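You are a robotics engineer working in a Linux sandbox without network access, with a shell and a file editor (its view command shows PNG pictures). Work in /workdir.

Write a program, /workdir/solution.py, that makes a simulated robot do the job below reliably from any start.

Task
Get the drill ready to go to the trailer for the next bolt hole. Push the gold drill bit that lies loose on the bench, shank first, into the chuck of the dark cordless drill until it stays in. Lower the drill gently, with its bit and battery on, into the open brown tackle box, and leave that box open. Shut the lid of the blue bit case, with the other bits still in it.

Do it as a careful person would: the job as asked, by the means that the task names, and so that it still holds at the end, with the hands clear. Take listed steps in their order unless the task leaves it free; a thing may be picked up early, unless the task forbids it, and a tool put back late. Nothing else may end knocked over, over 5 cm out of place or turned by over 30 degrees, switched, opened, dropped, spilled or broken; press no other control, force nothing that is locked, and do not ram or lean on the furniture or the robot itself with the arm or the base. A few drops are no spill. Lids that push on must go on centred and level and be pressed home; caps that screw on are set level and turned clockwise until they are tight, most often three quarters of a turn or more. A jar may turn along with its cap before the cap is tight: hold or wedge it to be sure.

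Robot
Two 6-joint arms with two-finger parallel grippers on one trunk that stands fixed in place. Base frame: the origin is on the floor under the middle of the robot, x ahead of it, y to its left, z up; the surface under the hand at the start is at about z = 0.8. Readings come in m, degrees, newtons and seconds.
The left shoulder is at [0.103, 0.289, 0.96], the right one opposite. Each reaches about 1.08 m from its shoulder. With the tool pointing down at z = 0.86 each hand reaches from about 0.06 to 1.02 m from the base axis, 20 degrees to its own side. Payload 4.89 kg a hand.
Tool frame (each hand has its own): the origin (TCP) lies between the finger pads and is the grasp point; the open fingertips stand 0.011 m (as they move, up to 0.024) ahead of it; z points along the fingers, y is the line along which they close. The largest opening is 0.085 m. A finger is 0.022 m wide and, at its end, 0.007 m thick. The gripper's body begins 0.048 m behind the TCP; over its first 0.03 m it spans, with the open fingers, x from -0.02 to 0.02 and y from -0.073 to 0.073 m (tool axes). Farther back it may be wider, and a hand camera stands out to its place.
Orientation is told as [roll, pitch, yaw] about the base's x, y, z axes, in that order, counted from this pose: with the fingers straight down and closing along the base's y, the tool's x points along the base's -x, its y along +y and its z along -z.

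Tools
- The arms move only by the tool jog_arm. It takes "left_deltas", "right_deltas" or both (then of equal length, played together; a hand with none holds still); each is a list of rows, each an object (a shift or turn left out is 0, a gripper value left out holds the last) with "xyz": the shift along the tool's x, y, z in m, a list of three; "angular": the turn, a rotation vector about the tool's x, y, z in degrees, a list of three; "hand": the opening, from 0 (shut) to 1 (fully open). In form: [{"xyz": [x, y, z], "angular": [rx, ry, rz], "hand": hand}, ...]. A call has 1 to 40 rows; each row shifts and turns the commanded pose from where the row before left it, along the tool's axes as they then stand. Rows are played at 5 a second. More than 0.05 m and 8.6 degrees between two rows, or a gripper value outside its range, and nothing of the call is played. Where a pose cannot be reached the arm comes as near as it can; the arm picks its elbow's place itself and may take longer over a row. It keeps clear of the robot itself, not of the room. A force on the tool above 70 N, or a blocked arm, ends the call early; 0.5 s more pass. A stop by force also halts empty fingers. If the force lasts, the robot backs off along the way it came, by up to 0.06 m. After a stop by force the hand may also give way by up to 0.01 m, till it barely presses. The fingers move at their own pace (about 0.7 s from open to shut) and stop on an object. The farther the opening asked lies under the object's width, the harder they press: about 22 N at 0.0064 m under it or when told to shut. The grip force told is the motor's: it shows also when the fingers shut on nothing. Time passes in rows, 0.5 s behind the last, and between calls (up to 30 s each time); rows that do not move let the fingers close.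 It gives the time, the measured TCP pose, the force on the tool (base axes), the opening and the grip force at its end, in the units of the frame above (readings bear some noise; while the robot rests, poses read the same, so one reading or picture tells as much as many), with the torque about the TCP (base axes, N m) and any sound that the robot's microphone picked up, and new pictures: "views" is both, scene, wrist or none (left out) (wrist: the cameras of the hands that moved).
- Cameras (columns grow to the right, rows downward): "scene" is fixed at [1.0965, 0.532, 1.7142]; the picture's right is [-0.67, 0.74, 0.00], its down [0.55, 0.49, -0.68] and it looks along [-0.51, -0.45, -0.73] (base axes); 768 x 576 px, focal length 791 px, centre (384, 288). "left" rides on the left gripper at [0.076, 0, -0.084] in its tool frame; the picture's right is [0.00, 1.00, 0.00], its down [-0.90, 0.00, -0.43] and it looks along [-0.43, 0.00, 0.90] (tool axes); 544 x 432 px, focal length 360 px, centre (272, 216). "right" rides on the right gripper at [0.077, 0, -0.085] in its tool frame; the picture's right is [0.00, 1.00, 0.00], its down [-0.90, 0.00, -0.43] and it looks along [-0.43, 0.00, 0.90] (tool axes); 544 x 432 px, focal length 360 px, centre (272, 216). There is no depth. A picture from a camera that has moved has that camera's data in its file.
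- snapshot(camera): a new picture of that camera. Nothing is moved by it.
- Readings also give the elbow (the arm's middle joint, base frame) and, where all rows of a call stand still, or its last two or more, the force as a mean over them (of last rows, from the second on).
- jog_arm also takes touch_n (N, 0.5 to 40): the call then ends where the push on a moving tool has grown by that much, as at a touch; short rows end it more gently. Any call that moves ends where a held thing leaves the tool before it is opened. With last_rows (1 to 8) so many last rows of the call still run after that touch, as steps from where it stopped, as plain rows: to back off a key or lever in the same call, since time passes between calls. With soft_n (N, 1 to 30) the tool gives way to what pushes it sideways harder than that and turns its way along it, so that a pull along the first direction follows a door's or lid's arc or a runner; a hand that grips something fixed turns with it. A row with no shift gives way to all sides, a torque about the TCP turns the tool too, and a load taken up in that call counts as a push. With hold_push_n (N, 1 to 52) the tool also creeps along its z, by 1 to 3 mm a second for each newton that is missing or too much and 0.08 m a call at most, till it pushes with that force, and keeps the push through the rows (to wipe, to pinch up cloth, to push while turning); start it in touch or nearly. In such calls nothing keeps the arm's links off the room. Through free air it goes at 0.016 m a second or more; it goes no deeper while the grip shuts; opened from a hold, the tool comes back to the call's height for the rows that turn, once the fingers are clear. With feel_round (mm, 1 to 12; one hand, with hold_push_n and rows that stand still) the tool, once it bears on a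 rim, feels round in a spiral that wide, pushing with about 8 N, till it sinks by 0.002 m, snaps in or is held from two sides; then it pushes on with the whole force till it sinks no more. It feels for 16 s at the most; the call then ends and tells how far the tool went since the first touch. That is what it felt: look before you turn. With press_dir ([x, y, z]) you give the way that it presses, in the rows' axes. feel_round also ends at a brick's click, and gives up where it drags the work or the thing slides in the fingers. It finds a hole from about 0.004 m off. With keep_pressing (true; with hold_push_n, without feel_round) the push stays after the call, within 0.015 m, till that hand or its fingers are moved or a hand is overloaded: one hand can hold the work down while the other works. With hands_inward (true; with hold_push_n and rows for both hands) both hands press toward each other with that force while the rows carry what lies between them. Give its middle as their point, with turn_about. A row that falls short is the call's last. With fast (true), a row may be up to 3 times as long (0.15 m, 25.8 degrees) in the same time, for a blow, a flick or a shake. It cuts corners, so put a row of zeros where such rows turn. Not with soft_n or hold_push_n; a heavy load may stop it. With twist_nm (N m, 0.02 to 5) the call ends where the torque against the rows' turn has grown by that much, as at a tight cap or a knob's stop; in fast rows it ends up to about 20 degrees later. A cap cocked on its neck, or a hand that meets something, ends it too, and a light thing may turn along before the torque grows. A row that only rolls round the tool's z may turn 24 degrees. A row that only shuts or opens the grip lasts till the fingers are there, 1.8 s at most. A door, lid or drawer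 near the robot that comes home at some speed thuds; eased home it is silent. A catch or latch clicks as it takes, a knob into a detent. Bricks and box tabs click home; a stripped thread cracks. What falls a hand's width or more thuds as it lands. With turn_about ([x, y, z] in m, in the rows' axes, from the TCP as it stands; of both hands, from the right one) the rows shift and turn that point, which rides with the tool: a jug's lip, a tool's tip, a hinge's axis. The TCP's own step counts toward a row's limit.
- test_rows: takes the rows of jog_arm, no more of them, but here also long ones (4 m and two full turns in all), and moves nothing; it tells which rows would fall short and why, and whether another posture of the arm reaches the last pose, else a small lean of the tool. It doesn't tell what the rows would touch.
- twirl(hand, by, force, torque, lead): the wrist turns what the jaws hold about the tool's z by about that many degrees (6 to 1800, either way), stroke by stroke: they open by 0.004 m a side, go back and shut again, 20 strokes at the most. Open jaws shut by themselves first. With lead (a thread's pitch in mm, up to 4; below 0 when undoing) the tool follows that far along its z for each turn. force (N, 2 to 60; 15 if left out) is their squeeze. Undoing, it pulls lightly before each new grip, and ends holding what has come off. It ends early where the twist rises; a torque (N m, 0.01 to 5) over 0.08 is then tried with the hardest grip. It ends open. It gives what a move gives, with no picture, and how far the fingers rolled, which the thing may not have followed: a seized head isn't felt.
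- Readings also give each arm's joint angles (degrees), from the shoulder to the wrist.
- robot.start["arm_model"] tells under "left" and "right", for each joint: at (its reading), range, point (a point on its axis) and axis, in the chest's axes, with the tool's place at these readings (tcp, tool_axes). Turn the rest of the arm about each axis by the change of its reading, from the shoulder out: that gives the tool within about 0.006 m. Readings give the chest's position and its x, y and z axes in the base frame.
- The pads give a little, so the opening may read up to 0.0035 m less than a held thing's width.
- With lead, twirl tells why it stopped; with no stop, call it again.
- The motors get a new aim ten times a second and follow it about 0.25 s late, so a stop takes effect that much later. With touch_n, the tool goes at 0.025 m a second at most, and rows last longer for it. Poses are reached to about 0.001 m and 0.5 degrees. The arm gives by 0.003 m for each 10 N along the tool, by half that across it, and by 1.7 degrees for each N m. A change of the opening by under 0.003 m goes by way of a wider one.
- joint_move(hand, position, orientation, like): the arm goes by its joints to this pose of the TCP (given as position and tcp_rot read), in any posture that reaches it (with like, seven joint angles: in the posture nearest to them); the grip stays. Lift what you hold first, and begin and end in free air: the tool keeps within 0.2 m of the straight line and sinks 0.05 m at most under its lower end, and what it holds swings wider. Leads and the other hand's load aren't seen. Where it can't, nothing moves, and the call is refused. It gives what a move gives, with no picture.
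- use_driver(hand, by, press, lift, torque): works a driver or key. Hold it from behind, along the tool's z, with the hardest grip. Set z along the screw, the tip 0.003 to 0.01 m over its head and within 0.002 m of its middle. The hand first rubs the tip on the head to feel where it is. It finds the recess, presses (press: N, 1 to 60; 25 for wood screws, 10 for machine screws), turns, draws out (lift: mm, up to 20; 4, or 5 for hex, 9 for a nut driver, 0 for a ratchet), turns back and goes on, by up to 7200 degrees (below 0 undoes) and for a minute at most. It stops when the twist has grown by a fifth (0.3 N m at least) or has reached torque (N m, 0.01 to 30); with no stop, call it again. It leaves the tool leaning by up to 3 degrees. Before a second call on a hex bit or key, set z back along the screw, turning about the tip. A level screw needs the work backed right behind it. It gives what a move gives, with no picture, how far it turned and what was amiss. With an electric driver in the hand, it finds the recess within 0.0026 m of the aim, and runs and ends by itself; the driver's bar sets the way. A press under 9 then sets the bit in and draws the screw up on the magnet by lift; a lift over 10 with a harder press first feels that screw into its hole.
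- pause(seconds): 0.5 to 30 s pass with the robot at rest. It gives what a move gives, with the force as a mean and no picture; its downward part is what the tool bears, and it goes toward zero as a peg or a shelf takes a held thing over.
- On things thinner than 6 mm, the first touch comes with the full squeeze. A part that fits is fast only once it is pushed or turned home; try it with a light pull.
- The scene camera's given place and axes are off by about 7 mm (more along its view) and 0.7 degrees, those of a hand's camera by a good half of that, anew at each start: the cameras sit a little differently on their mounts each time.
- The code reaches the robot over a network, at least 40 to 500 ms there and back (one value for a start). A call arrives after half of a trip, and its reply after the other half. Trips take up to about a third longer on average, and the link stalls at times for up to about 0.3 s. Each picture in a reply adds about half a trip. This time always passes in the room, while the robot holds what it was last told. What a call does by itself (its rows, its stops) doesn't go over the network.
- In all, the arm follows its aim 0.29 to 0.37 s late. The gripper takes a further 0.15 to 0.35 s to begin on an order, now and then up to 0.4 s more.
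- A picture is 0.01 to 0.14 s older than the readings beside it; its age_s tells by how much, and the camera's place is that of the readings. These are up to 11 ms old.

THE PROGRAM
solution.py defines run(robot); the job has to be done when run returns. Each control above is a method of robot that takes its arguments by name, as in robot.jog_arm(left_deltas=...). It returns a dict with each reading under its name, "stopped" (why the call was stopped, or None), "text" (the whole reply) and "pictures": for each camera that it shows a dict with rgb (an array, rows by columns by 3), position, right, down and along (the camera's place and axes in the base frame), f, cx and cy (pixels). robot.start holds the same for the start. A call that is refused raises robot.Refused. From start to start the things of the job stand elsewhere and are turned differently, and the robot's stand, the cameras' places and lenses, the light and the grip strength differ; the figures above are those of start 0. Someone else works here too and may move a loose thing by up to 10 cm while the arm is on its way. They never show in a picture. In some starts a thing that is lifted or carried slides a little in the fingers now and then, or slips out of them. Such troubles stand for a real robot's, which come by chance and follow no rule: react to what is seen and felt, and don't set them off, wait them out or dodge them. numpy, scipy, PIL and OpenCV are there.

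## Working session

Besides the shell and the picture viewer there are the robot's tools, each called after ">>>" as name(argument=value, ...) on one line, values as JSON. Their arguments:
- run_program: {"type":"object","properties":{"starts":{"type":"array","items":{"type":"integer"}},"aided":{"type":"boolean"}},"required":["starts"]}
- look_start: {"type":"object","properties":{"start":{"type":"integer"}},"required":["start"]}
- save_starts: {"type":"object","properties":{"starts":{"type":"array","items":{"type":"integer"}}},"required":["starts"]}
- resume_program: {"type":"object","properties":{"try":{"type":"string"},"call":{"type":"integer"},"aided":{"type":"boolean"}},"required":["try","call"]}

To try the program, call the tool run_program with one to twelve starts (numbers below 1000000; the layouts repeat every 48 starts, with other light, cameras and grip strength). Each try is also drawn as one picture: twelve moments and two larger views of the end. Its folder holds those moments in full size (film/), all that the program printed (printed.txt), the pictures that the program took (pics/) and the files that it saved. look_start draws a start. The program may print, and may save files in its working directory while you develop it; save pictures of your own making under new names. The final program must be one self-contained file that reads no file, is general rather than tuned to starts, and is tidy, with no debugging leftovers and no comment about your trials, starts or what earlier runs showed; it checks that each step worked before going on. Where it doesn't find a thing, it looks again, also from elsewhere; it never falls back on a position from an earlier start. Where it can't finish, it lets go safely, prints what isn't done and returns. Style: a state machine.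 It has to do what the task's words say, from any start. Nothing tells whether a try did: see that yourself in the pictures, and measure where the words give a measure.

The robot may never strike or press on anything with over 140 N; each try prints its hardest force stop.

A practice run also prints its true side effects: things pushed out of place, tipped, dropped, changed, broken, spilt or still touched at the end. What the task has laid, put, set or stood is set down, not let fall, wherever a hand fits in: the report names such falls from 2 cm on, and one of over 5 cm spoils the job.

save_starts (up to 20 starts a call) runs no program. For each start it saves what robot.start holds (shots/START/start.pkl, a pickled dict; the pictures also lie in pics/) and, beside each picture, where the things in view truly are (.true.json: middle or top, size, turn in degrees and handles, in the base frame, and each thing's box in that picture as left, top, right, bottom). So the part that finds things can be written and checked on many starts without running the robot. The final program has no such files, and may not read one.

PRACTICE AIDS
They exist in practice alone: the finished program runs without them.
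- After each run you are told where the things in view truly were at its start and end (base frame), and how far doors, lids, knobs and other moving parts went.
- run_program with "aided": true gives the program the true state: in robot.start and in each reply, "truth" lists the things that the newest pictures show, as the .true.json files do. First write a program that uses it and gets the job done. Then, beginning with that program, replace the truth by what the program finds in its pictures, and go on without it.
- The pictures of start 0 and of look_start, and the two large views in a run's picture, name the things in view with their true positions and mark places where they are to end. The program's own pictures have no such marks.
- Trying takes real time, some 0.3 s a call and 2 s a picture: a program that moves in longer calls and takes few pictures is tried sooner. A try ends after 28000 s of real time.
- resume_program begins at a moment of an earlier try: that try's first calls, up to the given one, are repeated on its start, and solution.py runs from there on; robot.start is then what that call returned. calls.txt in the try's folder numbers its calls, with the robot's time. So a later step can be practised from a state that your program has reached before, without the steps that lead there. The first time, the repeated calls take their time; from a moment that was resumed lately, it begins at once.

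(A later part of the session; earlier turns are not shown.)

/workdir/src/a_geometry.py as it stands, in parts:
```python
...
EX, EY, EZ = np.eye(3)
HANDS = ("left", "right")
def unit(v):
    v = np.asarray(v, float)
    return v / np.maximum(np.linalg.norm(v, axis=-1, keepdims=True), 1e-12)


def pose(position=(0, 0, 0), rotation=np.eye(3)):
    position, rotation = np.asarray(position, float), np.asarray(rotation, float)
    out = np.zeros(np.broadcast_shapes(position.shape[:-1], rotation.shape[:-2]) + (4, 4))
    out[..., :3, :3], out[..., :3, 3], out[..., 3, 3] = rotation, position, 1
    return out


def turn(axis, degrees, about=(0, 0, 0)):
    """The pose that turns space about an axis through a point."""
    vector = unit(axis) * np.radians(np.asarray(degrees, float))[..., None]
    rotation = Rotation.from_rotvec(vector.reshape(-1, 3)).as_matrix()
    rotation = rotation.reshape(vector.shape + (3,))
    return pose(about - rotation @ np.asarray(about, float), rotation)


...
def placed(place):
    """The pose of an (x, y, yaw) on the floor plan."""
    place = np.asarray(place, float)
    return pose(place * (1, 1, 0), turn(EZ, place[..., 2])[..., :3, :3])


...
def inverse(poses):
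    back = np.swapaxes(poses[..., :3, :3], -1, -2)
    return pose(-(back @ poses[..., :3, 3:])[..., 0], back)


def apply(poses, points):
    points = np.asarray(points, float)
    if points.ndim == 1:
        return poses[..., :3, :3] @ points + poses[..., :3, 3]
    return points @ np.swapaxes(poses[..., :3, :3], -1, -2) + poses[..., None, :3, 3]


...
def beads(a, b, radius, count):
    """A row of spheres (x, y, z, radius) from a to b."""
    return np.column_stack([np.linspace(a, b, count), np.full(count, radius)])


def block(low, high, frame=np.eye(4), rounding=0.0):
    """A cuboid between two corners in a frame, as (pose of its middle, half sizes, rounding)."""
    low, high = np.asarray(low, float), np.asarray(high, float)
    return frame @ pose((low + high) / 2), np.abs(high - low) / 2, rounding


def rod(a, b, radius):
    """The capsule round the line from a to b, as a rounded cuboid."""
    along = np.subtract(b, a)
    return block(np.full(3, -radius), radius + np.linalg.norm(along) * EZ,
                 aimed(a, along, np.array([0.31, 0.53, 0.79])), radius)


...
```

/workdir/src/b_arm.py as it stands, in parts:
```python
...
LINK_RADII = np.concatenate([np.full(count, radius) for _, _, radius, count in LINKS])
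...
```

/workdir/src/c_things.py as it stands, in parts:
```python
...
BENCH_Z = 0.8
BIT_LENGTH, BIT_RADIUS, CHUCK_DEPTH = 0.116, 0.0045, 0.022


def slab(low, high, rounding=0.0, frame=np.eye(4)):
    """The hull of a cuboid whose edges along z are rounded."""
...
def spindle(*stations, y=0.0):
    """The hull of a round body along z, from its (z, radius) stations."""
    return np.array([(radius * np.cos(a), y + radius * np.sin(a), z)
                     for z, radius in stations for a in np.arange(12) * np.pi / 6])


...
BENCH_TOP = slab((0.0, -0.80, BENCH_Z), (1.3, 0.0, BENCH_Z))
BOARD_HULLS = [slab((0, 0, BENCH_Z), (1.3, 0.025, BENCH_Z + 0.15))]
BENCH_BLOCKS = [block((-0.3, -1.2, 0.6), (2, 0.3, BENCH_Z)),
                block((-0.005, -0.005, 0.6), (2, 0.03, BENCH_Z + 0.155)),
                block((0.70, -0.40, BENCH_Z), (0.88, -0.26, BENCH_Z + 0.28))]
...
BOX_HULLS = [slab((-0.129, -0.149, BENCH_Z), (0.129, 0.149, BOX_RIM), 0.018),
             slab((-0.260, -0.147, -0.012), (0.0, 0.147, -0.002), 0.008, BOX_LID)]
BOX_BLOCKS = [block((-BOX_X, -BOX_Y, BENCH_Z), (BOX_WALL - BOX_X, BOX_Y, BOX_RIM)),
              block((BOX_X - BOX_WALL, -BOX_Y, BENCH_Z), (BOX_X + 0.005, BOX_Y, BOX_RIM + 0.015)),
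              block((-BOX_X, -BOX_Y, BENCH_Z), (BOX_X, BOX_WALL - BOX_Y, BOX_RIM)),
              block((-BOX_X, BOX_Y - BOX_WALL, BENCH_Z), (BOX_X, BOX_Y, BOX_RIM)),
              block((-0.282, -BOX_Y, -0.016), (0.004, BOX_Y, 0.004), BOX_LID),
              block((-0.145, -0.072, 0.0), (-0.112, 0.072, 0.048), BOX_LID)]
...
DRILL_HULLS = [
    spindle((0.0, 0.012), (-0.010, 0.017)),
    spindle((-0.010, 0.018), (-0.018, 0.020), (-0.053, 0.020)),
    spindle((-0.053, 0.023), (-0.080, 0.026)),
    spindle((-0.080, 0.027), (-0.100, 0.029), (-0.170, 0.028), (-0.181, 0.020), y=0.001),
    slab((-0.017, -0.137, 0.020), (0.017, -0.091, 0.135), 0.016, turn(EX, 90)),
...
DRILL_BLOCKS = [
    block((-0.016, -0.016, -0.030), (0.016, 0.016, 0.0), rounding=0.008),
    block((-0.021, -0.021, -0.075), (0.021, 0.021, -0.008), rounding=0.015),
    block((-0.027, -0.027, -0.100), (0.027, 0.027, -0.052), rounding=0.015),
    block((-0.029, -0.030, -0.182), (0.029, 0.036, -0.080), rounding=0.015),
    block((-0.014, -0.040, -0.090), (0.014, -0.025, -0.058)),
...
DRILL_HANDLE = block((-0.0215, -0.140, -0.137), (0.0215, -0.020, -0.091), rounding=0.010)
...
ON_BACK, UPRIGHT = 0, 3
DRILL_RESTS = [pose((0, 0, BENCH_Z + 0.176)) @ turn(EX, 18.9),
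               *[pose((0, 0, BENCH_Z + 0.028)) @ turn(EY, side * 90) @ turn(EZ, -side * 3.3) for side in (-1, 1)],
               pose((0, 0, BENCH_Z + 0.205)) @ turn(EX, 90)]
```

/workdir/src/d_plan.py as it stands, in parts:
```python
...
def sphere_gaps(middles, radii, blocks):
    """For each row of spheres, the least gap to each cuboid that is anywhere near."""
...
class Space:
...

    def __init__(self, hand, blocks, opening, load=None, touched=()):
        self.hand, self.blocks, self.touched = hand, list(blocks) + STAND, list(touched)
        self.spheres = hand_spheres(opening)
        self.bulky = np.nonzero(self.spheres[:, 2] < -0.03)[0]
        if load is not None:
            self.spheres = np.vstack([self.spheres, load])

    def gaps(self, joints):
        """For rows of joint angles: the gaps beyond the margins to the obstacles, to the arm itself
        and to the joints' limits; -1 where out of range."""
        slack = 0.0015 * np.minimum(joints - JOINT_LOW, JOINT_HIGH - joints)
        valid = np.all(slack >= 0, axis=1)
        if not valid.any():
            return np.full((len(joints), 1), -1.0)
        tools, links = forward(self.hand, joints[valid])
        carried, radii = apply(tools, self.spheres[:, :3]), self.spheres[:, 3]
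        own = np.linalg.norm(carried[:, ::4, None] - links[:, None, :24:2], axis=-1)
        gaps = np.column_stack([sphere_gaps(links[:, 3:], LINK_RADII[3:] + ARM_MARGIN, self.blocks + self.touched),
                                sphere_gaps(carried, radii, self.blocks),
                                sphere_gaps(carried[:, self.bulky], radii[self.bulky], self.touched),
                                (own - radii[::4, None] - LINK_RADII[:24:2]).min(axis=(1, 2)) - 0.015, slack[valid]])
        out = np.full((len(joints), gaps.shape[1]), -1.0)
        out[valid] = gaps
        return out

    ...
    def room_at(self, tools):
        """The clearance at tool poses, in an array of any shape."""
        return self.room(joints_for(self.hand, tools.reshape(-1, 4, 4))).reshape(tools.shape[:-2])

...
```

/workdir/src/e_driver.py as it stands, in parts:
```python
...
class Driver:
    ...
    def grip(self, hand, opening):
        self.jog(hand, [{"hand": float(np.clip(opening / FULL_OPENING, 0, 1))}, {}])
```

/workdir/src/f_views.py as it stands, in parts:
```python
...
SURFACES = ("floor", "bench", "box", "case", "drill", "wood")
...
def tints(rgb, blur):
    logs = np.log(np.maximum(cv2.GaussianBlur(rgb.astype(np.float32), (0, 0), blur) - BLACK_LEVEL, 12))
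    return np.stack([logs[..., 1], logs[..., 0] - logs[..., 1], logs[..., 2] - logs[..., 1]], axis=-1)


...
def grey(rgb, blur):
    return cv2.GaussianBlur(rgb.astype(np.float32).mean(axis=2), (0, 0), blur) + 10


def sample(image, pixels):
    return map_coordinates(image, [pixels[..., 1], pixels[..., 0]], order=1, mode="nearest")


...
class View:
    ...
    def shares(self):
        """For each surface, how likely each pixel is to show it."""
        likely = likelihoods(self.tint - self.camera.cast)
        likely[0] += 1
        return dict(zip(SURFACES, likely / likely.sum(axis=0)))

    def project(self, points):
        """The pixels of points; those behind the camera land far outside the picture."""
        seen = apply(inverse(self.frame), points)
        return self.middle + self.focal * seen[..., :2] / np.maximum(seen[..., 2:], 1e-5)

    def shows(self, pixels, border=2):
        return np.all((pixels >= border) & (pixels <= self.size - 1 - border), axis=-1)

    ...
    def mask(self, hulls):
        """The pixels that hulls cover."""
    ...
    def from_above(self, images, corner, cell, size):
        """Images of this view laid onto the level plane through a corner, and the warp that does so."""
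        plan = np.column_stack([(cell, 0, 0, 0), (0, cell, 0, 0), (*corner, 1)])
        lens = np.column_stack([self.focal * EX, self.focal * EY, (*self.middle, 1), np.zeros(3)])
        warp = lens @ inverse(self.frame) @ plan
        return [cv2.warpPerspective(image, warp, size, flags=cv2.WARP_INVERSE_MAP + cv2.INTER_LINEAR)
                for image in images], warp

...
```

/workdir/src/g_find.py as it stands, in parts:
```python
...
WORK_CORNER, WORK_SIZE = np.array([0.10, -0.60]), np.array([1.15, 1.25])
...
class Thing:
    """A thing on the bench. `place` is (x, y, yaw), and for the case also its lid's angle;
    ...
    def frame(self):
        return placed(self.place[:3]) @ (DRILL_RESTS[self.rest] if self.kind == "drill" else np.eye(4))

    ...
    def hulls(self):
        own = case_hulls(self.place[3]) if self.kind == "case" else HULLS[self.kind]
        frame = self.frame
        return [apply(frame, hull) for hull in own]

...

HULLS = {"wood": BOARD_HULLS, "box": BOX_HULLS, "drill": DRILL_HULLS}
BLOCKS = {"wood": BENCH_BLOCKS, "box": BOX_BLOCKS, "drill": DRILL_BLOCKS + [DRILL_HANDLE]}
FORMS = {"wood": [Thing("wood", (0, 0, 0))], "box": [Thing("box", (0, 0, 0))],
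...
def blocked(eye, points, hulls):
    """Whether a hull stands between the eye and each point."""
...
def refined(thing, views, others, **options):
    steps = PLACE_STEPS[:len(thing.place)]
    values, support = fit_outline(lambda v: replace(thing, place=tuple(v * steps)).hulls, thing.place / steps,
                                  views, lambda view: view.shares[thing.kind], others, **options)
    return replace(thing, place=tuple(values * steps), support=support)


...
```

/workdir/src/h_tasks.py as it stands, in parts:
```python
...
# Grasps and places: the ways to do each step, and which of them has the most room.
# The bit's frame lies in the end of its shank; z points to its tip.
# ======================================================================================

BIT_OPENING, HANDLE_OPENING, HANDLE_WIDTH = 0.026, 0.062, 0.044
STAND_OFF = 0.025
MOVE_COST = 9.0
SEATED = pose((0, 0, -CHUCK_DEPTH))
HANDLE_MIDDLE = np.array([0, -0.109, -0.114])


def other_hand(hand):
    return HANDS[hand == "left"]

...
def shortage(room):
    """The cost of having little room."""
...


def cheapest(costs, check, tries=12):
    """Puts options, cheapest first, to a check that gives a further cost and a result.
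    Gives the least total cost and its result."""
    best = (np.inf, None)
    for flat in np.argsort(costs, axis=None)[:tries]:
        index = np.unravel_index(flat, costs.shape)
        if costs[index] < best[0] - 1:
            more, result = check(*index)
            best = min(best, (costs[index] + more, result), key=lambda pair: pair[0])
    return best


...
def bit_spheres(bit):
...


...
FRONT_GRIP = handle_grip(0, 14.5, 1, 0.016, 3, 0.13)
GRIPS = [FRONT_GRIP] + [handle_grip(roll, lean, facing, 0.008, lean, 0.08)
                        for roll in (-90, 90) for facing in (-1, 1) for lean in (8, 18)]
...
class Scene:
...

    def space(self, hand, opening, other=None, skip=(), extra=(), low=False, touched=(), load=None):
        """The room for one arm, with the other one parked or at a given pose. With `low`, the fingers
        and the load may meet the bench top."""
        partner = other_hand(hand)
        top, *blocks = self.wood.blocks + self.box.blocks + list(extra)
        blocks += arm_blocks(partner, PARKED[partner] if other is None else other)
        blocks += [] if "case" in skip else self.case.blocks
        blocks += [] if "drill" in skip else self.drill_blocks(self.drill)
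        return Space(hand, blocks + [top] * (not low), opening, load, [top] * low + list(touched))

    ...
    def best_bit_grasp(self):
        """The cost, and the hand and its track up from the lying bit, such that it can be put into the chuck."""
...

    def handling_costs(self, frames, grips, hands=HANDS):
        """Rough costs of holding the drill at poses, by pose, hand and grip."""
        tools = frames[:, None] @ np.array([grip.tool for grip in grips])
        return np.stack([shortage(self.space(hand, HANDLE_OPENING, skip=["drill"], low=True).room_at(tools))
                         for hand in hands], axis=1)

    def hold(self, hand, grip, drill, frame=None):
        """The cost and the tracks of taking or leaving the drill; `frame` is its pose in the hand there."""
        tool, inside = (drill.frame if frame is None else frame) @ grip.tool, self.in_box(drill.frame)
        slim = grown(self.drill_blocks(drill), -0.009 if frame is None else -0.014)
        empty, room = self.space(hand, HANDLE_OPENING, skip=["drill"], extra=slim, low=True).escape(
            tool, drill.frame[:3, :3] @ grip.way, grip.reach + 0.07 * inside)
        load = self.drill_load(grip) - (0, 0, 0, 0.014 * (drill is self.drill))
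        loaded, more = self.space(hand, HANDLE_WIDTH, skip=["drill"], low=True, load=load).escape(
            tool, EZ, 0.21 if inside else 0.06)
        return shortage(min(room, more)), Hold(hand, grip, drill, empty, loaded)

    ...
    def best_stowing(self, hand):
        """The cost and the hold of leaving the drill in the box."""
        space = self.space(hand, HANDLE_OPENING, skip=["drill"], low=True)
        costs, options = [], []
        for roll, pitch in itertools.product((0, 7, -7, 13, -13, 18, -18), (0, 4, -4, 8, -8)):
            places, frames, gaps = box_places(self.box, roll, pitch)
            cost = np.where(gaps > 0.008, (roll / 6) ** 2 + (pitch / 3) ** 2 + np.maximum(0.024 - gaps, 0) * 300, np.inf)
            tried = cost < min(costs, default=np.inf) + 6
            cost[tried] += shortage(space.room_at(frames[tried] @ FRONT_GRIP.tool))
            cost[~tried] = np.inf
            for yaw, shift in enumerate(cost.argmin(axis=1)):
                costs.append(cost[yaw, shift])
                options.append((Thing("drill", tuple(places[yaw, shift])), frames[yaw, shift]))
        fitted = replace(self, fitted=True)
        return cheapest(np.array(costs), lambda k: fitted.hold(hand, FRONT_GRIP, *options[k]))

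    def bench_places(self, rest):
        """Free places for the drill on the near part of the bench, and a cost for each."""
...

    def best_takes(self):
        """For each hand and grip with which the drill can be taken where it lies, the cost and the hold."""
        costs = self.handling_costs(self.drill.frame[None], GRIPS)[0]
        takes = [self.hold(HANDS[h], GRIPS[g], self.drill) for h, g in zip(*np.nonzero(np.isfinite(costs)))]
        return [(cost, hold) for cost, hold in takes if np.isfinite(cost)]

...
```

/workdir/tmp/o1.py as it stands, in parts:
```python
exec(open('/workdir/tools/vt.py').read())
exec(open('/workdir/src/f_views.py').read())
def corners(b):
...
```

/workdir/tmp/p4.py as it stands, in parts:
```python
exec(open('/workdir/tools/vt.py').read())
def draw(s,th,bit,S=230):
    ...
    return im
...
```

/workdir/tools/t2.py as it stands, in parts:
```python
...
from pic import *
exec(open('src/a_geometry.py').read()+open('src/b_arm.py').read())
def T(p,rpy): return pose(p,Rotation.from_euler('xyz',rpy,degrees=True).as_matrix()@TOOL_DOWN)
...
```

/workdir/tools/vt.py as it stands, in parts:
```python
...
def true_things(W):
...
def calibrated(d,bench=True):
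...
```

```bash
cd /workdir && python - <<'E'
s=open('src/d_plan.py').read()
s=s.replace('''        if load is not None:
            self.spheres = np.vstack([self.spheres, load])
''','''        self.outer = np.arange(0, len(self.spheres), 5)
        self.load = np.arange(len(self.spheres), len(self.spheres) + len(load))
        self.spheres = np.vstack([self.spheres, *load])
''').replace("load=None, touched=()","load=(), touched=()")
s=s.replace('''        own = np.linalg.norm(carried[:, ::4, None] - links[:, None, :24:2], axis=-1)
''','''        own = [(np.linalg.norm(carried[:, part, None] - links[:, None, reach], axis=-1)
                - radii[part, None] - LINK_RADII[reach]).min(axis=(1, 2), initial=1) - margin
               for part, reach, margin in ((self.outer, slice(0, 24, 2), 0.015), (self.load, slice(0, 35, 2), 0.003))]
''').replace('''                                sphere_gaps(carried[:, self.bulky], radii[self.bulky], self.touched),
                                (own - radii[::4, None] - LINK_RADII[:24:2]).min(axis=(1, 2)) - 0.015, slack[valid]])''','''                                sphere_gaps(carried[:, self.bulky], radii[self.bulky], self.touched), *own, slack[valid]])''')
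open('src/d_plan.py','w').write(s)
s=open('src/h_tasks.py').read()
s=s.replace("touched=(), load=None)","touched=(), load=())")
a=s.index("    def handling_costs"); b=s.index("    def hold(")
s=s[:a]+'''    def handling_costs(self, hand, grip, frames):
        """Rough costs of holding the drill at poses."""
        tip = bit_spheres(inverse(grip.tool) @ SEATED)[-2:] if self.fitted else ()
        return shortage(self.space(hand, HANDLE_OPENING, skip=["drill"], low=True, load=tip).room_at(frames @ grip.tool))

'''+s[b:]
a=s.index("    def best_takes")
s=s[:a]+'''    def takes(self):
        """For each hand and grip with which the drill can be taken where it lies, the cost and the hold."""
        takes = [self.hold(hand, grip, self.drill) for hand in HANDS for grip in GRIPS]
        return [(cost, hold) for cost, hold in takes if np.isfinite(cost)]

    def best_restaging(self, takes, stowing):
        """The cost of moving the drill on the bench and doing the rest from there, and the two holds of
        that move. A drill that lies on its side is first stood upright, from where it can be laid on its back."""
        rest = ON_BACK if self.drill.rest in (ON_BACK, UPRIGHT) else UPRIGHT
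        takes = [(cost, take) for cost, take in takes if rest == UPRIGHT or take.grip is FRONT_GRIP]
        drills, crowded = self.bench_places(rest)
        if not drills or not takes:
            return np.inf, None
        frames = np.array([drill.frame for drill in drills])
        later = replace(self, fitted=self.fitted or rest == ON_BACK)
        onward = np.array([later.handling_costs(hand, FRONT_GRIP, frames) + (stowing[hand][0] if rest == ON_BACK else 0)
                           for hand in HANDS])
        usable = np.isfinite(onward).any(axis=0)
        costs = np.full((len(takes), len(drills)), np.inf)
        for row, (cost, take) in zip(costs, takes):
            row[usable] = MOVE_COST + cost + self.handling_costs(take.hand, take.grip, frames[usable])

        def check(k, place):
            take, drill = takes[k][1], drills[place]
            cost, leave = self.hold(take.hand, take.grip, drill)
            if np.isfinite(cost):
                cost += later.hold(HANDS[onward[:, place].argmin()], FRONT_GRIP, drill)[0] / 2
            if np.isfinite(cost) and rest == ON_BACK and self.bit is not None:
                cost += replace(self, drill=drill).best_bit_grasp()[0]
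            return cost, (take, leave)

        return cheapest(costs + crowded + onward.min(axis=0), check)

    def best_move(self):
        """The two holds of the drill's next move, or None if the bit should be fitted first or nothing can be done."""
        fitted = replace(self, fitted=True)
        stowing = {hand: fitted.best_stowing(hand) for hand in HANDS}
        best = (np.inf, None)
        if self.drill.rest == ON_BACK:
            best = least([(cost + stowing[take.hand][0], (take, stowing[take.hand][1])) for cost, take in fitted.takes()])
            if not self.fitted:
                best = (best[0] + self.best_bit_grasp()[0], None)
        if best[0] > MOVE_COST + least(stowing.values())[0] + 6:
            best = least([best, self.best_restaging(self.takes(), stowing)])
        return best[1]
'''
s=s.replace('''def cheapest(costs''','''def least(options):
    """The cheapest of (cost, result) pairs; the result is None if none has a finite cost."""
    return min([(np.inf, None), *options], key=lambda pair: pair[0])


def cheapest(costs''').replace("best = min(best, (costs[index] + more, result), key=lambda pair: pair[0])","best = least([best, (costs[index] + more, result)])").replace("if costs[index] < best[0] - 1:","if costs[index] < best[0] - 3.5:")
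s=s.replace('''        space = self.space(hand, HANDLE_OPENING, skip=["drill"], low=True)
        costs, options = [], []''','''        costs, options = [], []''').replace("cost[tried] += shortage(space.room_at(frames[tried] @ FRONT_GRIP.tool))","cost[tried] += self.handling_costs(hand, FRONT_GRIP, frames[tried])").replace('''        fitted = replace(self, fitted=True)
        return cheapest(np.array(costs), lambda k: fitted.hold(''','''        return cheapest(np.array(costs), lambda k: self.hold(''')
open('src/h_tasks.py','w').write(s)
E
python tmp/p11.py
```

```text
1 l:bit 12.8 55 l:BOX[98, 75, 87] lid [0.  6.1] 9s
2 l:rest0[83, 24, 87] r:bit 1.0 30 r:BOX[111, 141, 83] lid [0.  1.5] 14s
3 l:rest0[90, 91, 77] l:bit 2.5 79 r:BOX[160, 74, 67] lid [ 0. inf] 14s
4 r:rest0[122, 50, 112] r:bit 0.5 53 l:BOX[77, 64, 96] lid [ 0. inf] 13s
5 l:rest0[96, 22, 86] r:bit 1.0 41 r:BOX[114, 71, 66] lid [ 0. inf] 12s
6 l:rest0[97, 18, 85] l:bit 5.9 52 r:BOX[146, 88, 65] lid [ 0. inf] 22s
7 r:bit 7.9 65 r:BOX[91, 60, 67] lid [ 0. inf] 6s
8 l:bit 5.4 64 r:BOX[106, 53, 74] lid [0. 2.] 6s
9 r:rest0[104, 28, 116] r:bit 1.1 50 r:BOX[114, 119, 79] lid [ 0. inf] 13s
10 r:bit 1.0 100 r:BOX[90, 44, 77] lid [0.  2.1] 6s
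11 l:rest0[77, 57, 78] r:bit 1.4 45 r:BOX[127, 70, 74] lid [ 0. inf] 14s
12 l:rest0[89, 16, 80] r:bit 1.0 55 r:BOX[115, 117, 82] lid [ 0. inf] 11s
13 l:rest0[85, 31, 76] r:bit 1.3 49 r:BOX[117, 97, 89] lid [ 0. inf] 11s
15 r:bit 6.4 67 r:BOX[120, 72, 61] lid [ 0. inf] 7s
16 l:rest0[96, 17, 79] r:bit 0.4 53 r:BOX[112, 49, 72] lid [0.  1.5] 9s
18 l:rest0[94, 30, 88] r:bit 1.3 54 r:BOX[109, 94, 60] lid [ 0. inf] 11s
19 l:rest0[76, 26, 87] r:bit 1.1 46 r:BOX[109, 108, 69] lid [0.  1.5] 11s
20 r:bit 3.2 35 r:BOX[104, 86, 82] lid [ 0. inf] 7s
21 r:bit 0.4 49 r:BOX[80, 40, 83] lid [0.  1.5] 6s
22 l:rest0[85, 30, 90] r:bit 1.3 75 r:BOX[111, 45, 69] lid [0.  1.8] 10s
23 r:bit 1.3 39 r:BOX[86, 46, 92] lid [ 0. inf] 5s
24 l:rest0[71, 62, 84] r:bit 2.3 51 r:BOX[96, 46, 79] lid [ 0. inf] 18s
25 l:rest3[90, 52, 128] r:rest0[134, 43, 102] r:bit 1.3 56 r:BOX[111, 40, 93] lid [0.  1.5] 18s
26 l:rest0[82, 13, 77] l:bit 2.6 169 r:BOX[147, 80, 73] lid [ 0. inf] 16s
27 l:rest0[70, 20, 77] r:bit 1.5 45 r:BOX[122, 73, 70] lid [ 0. inf] 11s
28 l:rest3[82, 59, 87] r:rest0[211, 49, 122] r:bit 1.4 58 r:BOX[122, 66, 68] lid [ 0. inf] 20s
29 l:bit 2.7 69 r:BOX[108, 101, 90] lid [ 0. inf] 7s
30 r:rest3[106, 42, 133] l:rest0[104, 46, 75] r:bit 0.9 52 r:BOX[114, 40, 91] lid [ 0. inf] 14s
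32 l:bit 11.7 55 l:BOX[73, 70, 92] lid [ 0. inf] 6s
33 l:rest3[93, 55, 104] l:rest0[138, 98, 87] l:bit 5.7 69 r:BOX[117, 90, 67] lid [ 0. inf] 28s
34 r:rest0[90, 25, 96] r:bit 0.6 59 r:BOX[109, 54, 72] lid [0.  1.5] 11s
35 r:bit 2.5 52 l:BOX[84, 76, 97] lid [0.  1.6] 7s
36 l:rest0[95, 22, 97] r:bit 1.1 52 r:BOX[81, 38, 65] lid [0.  1.5] 12s
37 l:rest0[93, 36, 92] r:bit 1.1 43 r:BOX[106, 43, 74] lid [0. 1.] 15s
38 r:bit 1.6 53 r:BOX[76, 53, 89] lid [0. 1.] 6s
39 l:rest0[91, 15, 97] r:bit 1.1 52 r:BOX[81, 60, 63] lid [0.  1.5] 10s
40 r:bit 0.8 72 r:BOX[85, 66, 80] lid [0.  4.5] 7s
41 l:bit 4.0 73 r:BOX[102, 35, 90] lid [ 0. inf] 7s
42 l:bit 7.9 44 l:BOX[108, 81, 96] lid [0.  4.6] 7s
43 l:bit 2.9 79 r:BOX[119, 102, 89] lid [0.5 inf] 8s
44 l:rest0[106, 17, 93] r:bit 1.5 47 r:BOX[108, 91, 69] lid [ 0. inf] 11s
45 r:bit 1.3 56 l:BOX[82, 84, 94] lid [ 0. inf] 6s
46 r:bit 4.1 50 r:BOX[97, 46, 76] lid [ 0. inf] 7s
47 r:bit 0.8 53 r:BOX[117, 108, 82] lid [ 0. inf] 8s
```

View /workdir/tmp/a.png

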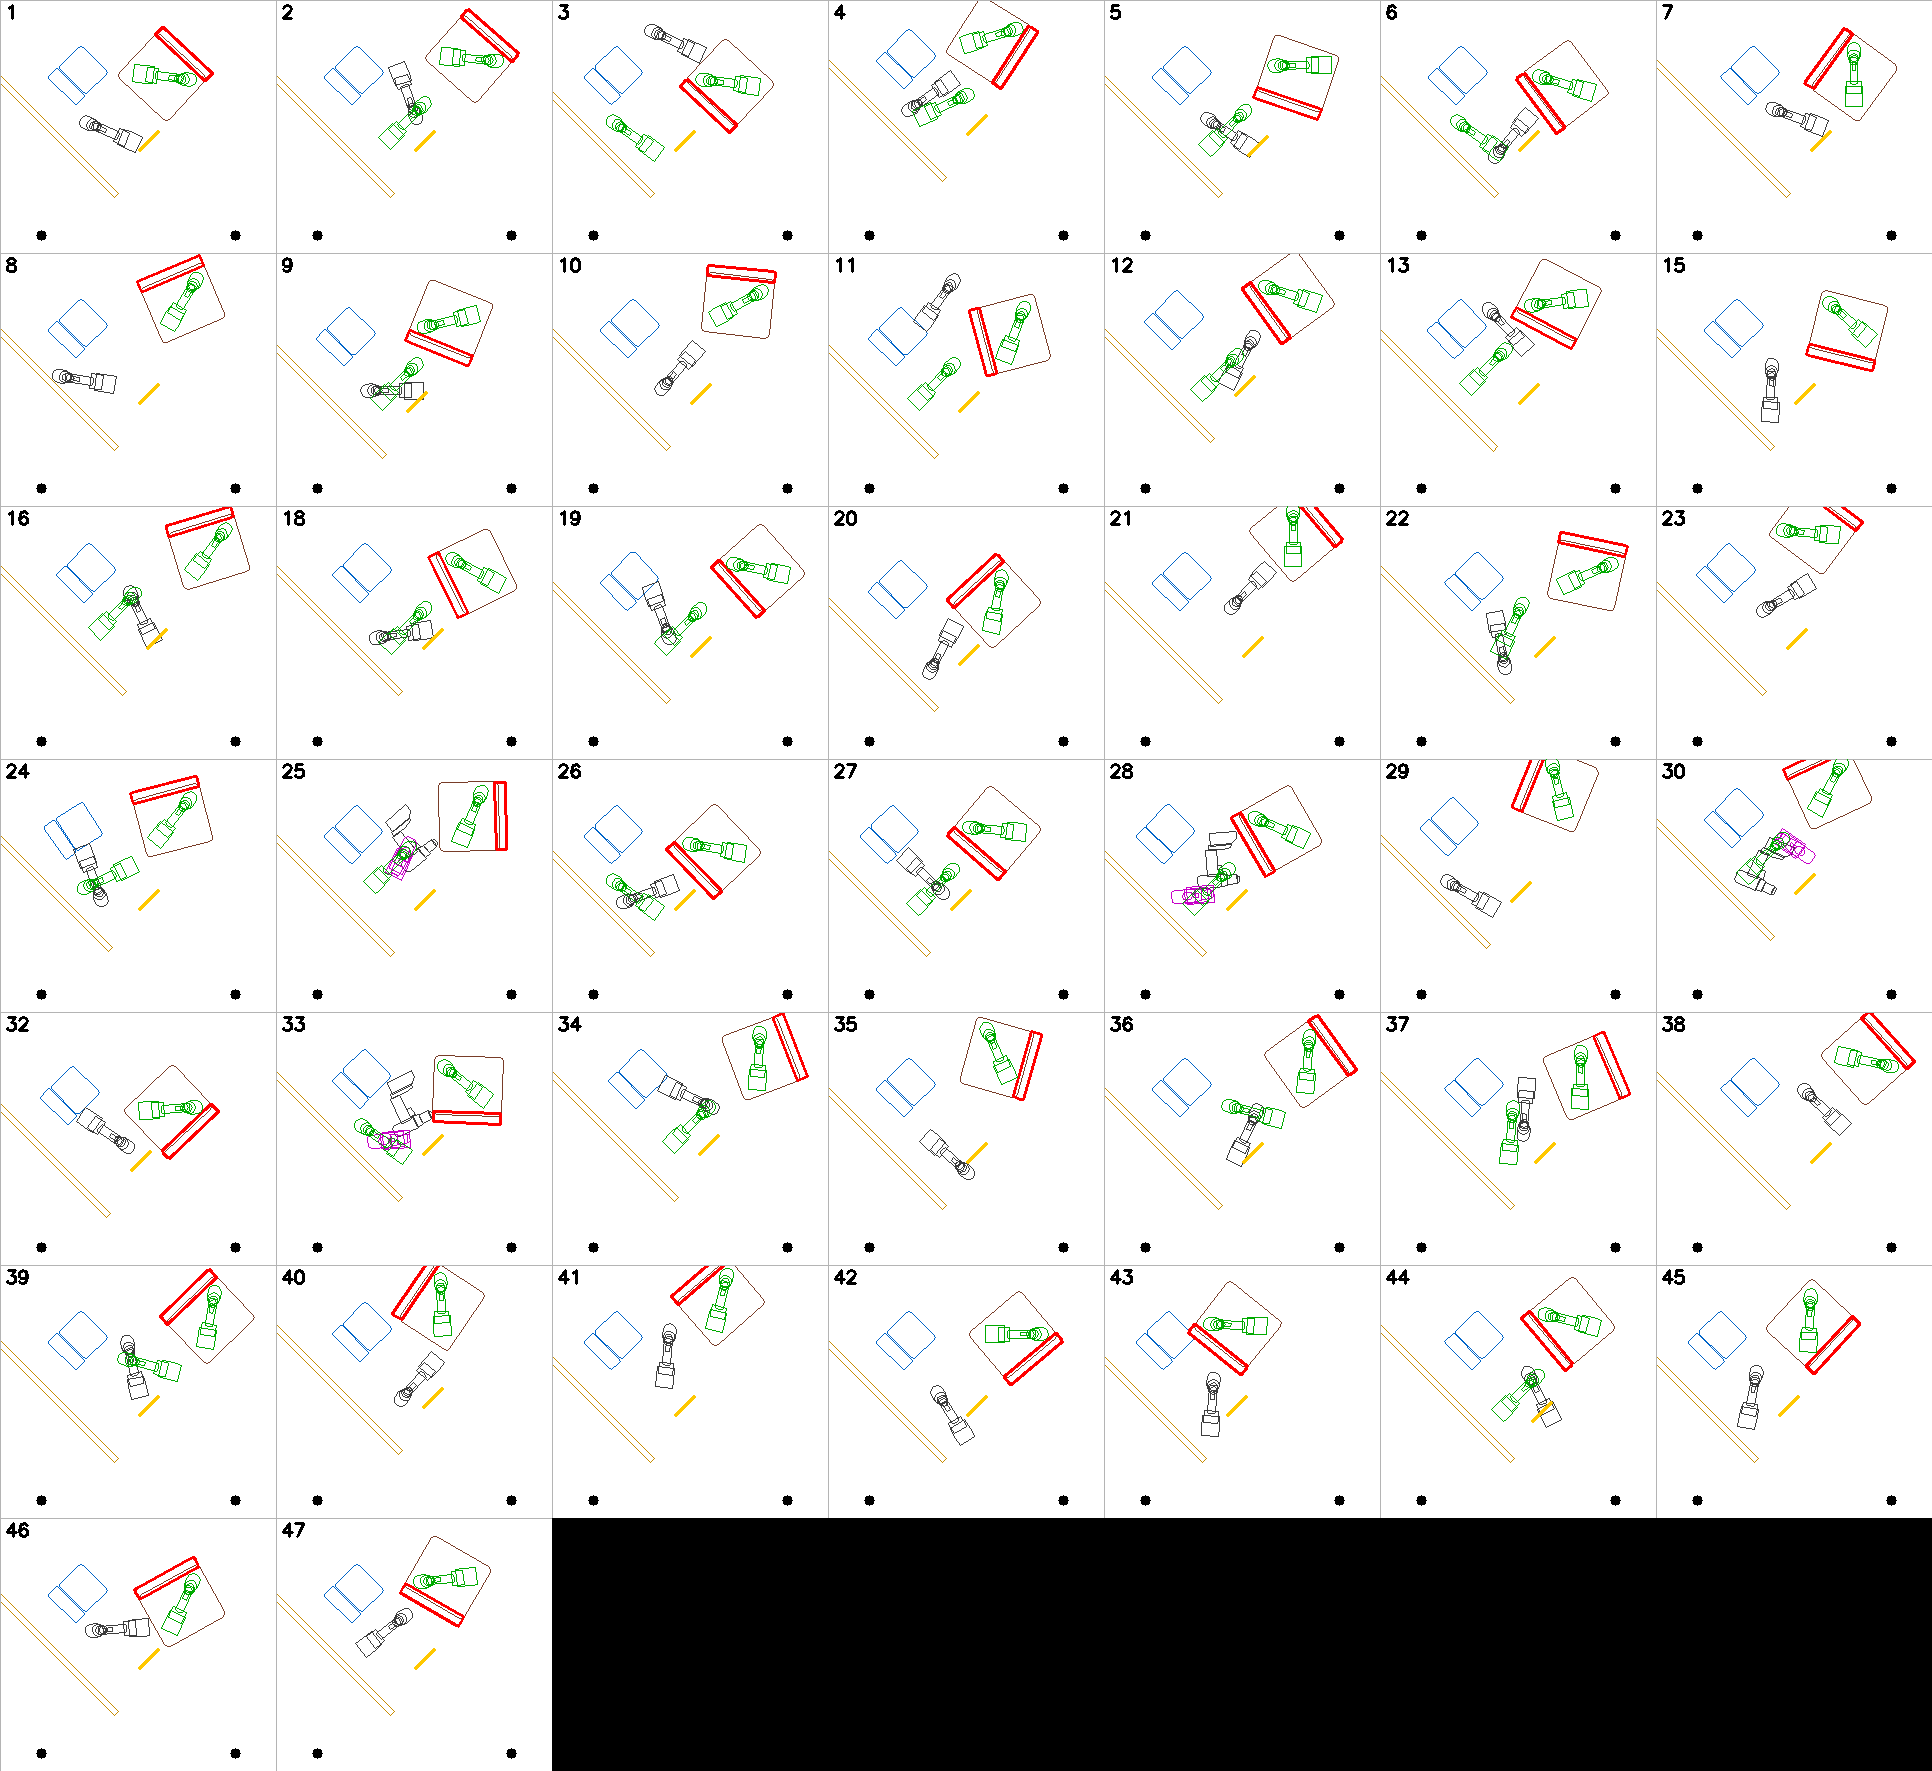

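```bash
cd /workdir && python - <<'E'
s=open('src/c_things.py').read()
s=s.replace('''BIT_LENGTH, BIT_RADIUS, CHUCK_DEPTH = 0.116, 0.0045, 0.022
''','')
s=s.rstrip('\n')+'''

# The bit's frame lies in the end of its shank; z points to its tip.
BIT_LENGTH, BIT_RADIUS, CHUCK_DEPTH = 0.116, 0.0045, 0.022
BIT_HULL = spindle((0, BIT_RADIUS), (BIT_LENGTH - 0.003, BIT_RADIUS), (BIT_LENGTH, 0.001))
BIT_BLOCK = rod((0, 0, 0), BIT_LENGTH * EZ, BIT_RADIUS)
BIT_SPHERES = beads(0.004 * EZ, (BIT_LENGTH - 0.004) * EZ, BIT_RADIUS + 0.002, 10)
BIT_REST = pose((-BIT_LENGTH / 2, 0, BENCH_Z + BIT_RADIUS)) @ turn(EY, 90)
SEATED = pose((0, 0, -CHUCK_DEPTH))


'''
open('src/c_things.py','w').write(s)

s=open('src/a_geometry.py').read()
s=s.replace('''def block(low''','''def carried(spheres, frame):
    return np.column_stack([apply(frame, spheres[:, :3]), spheres[:, 3]])


def block(low''')
open('src/a_geometry.py','w').write(s)
s=open('src/d_plan.py').read().replace('carried','spots'); open('src/d_plan.py','w').write(s)

s=open('src/f_views.py').read()
s=s.replace('''        likely[0] += 1
        return dict(zip(SURFACES, likely / likely.sum(axis=0)))''','''        likely[0] += 1
        tint = tints(self.rgb, 0.6) - self.camera.cast
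        golden = np.clip((0.25 * tint[..., 0] - tint[..., 2] - 1.28) / 0.3, 0, 1)
        return dict(zip(SURFACES, likely / likely.sum(axis=0)), bit=golden)''')
open('src/f_views.py','w').write(s)

s=open('src/g_find.py').read()
s=s.replace('''        return placed(self.place[:3]) @ (DRILL_RESTS[self.rest] if self.kind == "drill" else np.eye(4))''','''        return placed(self.place[:3]) @ RESTS.get(self.kind, [np.eye(4)])[self.rest]''')
s=s.replace('''HULLS = {"wood": BOARD_HULLS, "box": BOX_HULLS, "drill": DRILL_HULLS}
BLOCKS = {"wood": BENCH_BLOCKS, "box": BOX_BLOCKS, "drill": DRILL_BLOCKS + [DRILL_HANDLE]}''','''RESTS = {"drill": DRILL_RESTS, "bit": [BIT_REST]}
HULLS = {"wood": BOARD_HULLS, "box": BOX_HULLS, "drill": DRILL_HULLS, "bit": [BIT_HULL]}
BLOCKS = {"wood": BENCH_BLOCKS, "box": BOX_BLOCKS, "drill": DRILL_BLOCKS + [DRILL_HANDLE], "bit": [BIT_BLOCK]}''')
s=s.rstrip('\n')+'''


def bare_bench(view, wood, hulls):
    """The pixels that show the bench top itself."""
    covered = cv2.dilate(view.mask(hulls + wood.hulls) | view.hidden, np.ones((7, 7), np.uint8))
    return view.mask([apply(wood.frame, BENCH_TOP)]) & (1 - covered)


def find_bit(views, wood, others, cell=0.002):
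    """The place on the bench that looks most like a golden bar, and how much it stands out."""
    size = tuple(np.round(WORK_SIZE / cell).astype(int).tolist())
    total, weight = np.zeros((2,) + size[::-1], np.float32)
    for view in views:
        bare = (bare_bench(view, wood, others) * view.descent ** 3).astype(np.float32)
        (golden, valid), _ = view.from_above([view.shares["bit"], bare], (*WORK_CORNER, BENCH_Z + BIT_RADIUS), cell, size)
        around = cv2.GaussianBlur(golden * valid, (0, 0), 6) / (cv2.GaussianBlur(valid, (0, 0), 6) + 1e-6)
        valid /= (view.frame[2, 3] - BENCH_Z) ** 2
        total += (golden - around) * valid
        weight += valid
    golden = total / (weight + 0.05)
    x, y = np.meshgrid(*[cell * np.arange(-46, 47)] * 2)
    found = []
    for yaw in range(0, 180, 4):
        along, across = np.abs(apply(turn(EZ, -yaw), np.dstack([x, y, 0 * x]))).transpose(2, 0, 1)[:2]
        bar = np.clip((BIT_RADIUS - across) / cell + 0.5, 0, 1)
        inside, beyond = bar * (along < BIT_LENGTH / 2), bar * (along > BIT_LENGTH / 2 + 0.004) * (along < 0.09)
        beside = (along < BIT_LENGTH / 2) * (across > 0.007) * (across < 0.013)
        kernel = inside / inside.sum() - 0.6 * beside / beside.sum() - 0.4 * beyond / beyond.sum()
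        _, score, _, at = cv2.minMaxLoc(cv2.filter2D(golden, -1, kernel.astype(np.float32)))
        found.append((score, (*WORK_CORNER + cell * np.array(at), yaw)))
    score, place = max(found)
    return Thing("bit", place), score


def fluting(view, bit, start, end):
    """How much the brightness changes along a stretch of the bit: much on its flutes, little on its shank."""
    axis = apply(bit, np.linspace(start, end, 40)[:, None] * EZ)
    across = unit(np.cross(bit[:3, 2], axis[0] - view.frame[:3, 3]))
    pixels = view.project(axis + np.linspace(-0.6, 0.6, 5)[:, None, None] * BIT_RADIUS * across)
    seen = np.log(sample(grey(view.rgb, 0.5), pixels))
    return np.abs(seen[:, 4:] - seen[:, :-4]).mean()


def shank_first(bit, views):
    """The bit, turned end for end if its flutes are seen where its shank should be."""
    near, far = (sum(fluting(view, bit.frame, *stretch) for view in views) for stretch in ((0.006, 0.038), (0.078, 0.110)))
    return bit if near < far else replace(bit, place=np.add(bit.place, (0, 0, 180)))


'''
open('src/g_find.py','w').write(s)
E
cat > tmp/b1.py <<'E'
exec(open('/workdir/tools/vt.py').read())
import time
for d in sorted(glob.glob('runs/015_*')):
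    V,W,C=calibrated(d); T=true_things(W); V=V[:8]
    others=[h for k in ('box','case','drill') for h in T[k].hulls]
    t=time.time(); b,sc=find_bit(V,T['wood'],others); t=time.time()-t
    r=refined(b,V,others,reaches=(5,3,3)); vis=[v for v in V if v.shows(v.project(r.hulls[0])).all() and not blocked(v.frame[:3,3],r.hulls[0][::6],others).any() and not sample(v.hidden,v.project(r.hulls[0])).any()]
    f=[[round(fluting(v,r.frame,*st),2) for st in ((0.006,0.038),(0.078,0.11))] for v in vis]
    r=shank_first(r,vis)
    b2,sc2=find_bit(V,T['wood'],others+[apply(r.frame,slab((-0.02,-0.02,-0.02),(0.02,0.02,0.14)))])
    print(d[-2:],'score %.2f next %.2f'%(sc,sc2),np.round((np.array(b.place[:2])-W['bit'][0][:2])*1000,1) if 'bit' in W else None,np.round((np.array(r.place[:2])-W['bit'][0][:2])*1000,1) if 'bit' in W else None,round(r.place[2]%360,1),'sup %.2f'%r.support,np.array(f).ravel(),'%.1fs'%t,flush=True)
E
python tmp/b1.py
```

```text
49 score 0.56 next 0.33 [ 2. -1.] [ 1.5 -0.9] 134.9 sup 1.00 [0.02 0.22 0.06 0.15 0.04 0.26 0.04 0.2  0.05 0.23] 2.5s
52 score 0.49 next 0.22 [ 2. -1.] [ 2.9 -0.9] 134.8 sup 1.00 [0.05 0.17 0.02 0.12 0.05 0.18 0.04 0.16 0.05 0.2  0.05 0.2  0.05 0.17] 2.5s
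53 score 0.52 next 0.33 [ 1. -2.] [ 1.8 -2.9] 135.9 sup 0.99 [0.03 0.28 0.06 0.23 0.06 0.31] 2.4s
54 score 0.48 next 0.26 [ 0. -1.] [-0.2 -1. ] 134.7 sup 0.99 [0.06 0.21 0.06 0.19 0.05 0.28 0.09 0.27] 2.7s
55 score 0.51 next 0.38 [-2.  0.] [-1.  -0.9] 134.8 sup 1.00 [0.03 0.23 0.05 0.11 0.04 0.14 0.04 0.16] 2.7s
56 score 0.46 next 0.24 [ 2. -1.] [ 1.3 -0.8] 135.0 sup 1.00 [0.03 0.18 0.06 0.17 0.03 0.16 0.04 0.2  0.04 0.18 0.04 0.17] 2.7s
57 score 0.53 next 0.21 [ 0. -0.] [0.8 0.1] 135.0 sup 0.99 [0.07 0.17 0.03 0.14 0.18 0.19] 3.0s
58 score 0.48 next 0.25 [ 2. -3.] [ 0.9 -1.8] 135.0 sup 1.00 [0.05 0.13 0.02 0.1  0.04 0.13 0.02 0.13 0.02 0.12] 3.1s
59 score 0.52 next 0.20 [ 0. -0.] [ 0.5 -0. ] 134.8 sup 1.00 [0.03 0.15 0.05 0.2  0.04 0.21 0.06 0.26] 2.6s
73 score 0.51 next 0.29 [ 0. -1.] [ 0.2 -0.9] 135.0 sup 1.00 [0.03 0.21 0.02 0.15 0.04 0.11 0.02 0.14 0.04 0.19 0.02 0.11 0.02 0.13] 2.7s
76 score 0.44 next 0.19 [ 0. -1.] [ 0.2 -0.4] 134.7 sup 1.00 [0.02 0.16 0.02 0.17 0.05 0.22 0.03 0.16 0.04 0.15] 2.8s
78 score 0.48 next 0.28 [ 2. -1.] [ 2.9 -1.4] 134.8 sup 1.00 [0.03 0.25 0.02 0.13 0.06 0.19 0.04 0.1  0.03 0.16 0.05 0.24 0.06 0.25] 2.7s
```

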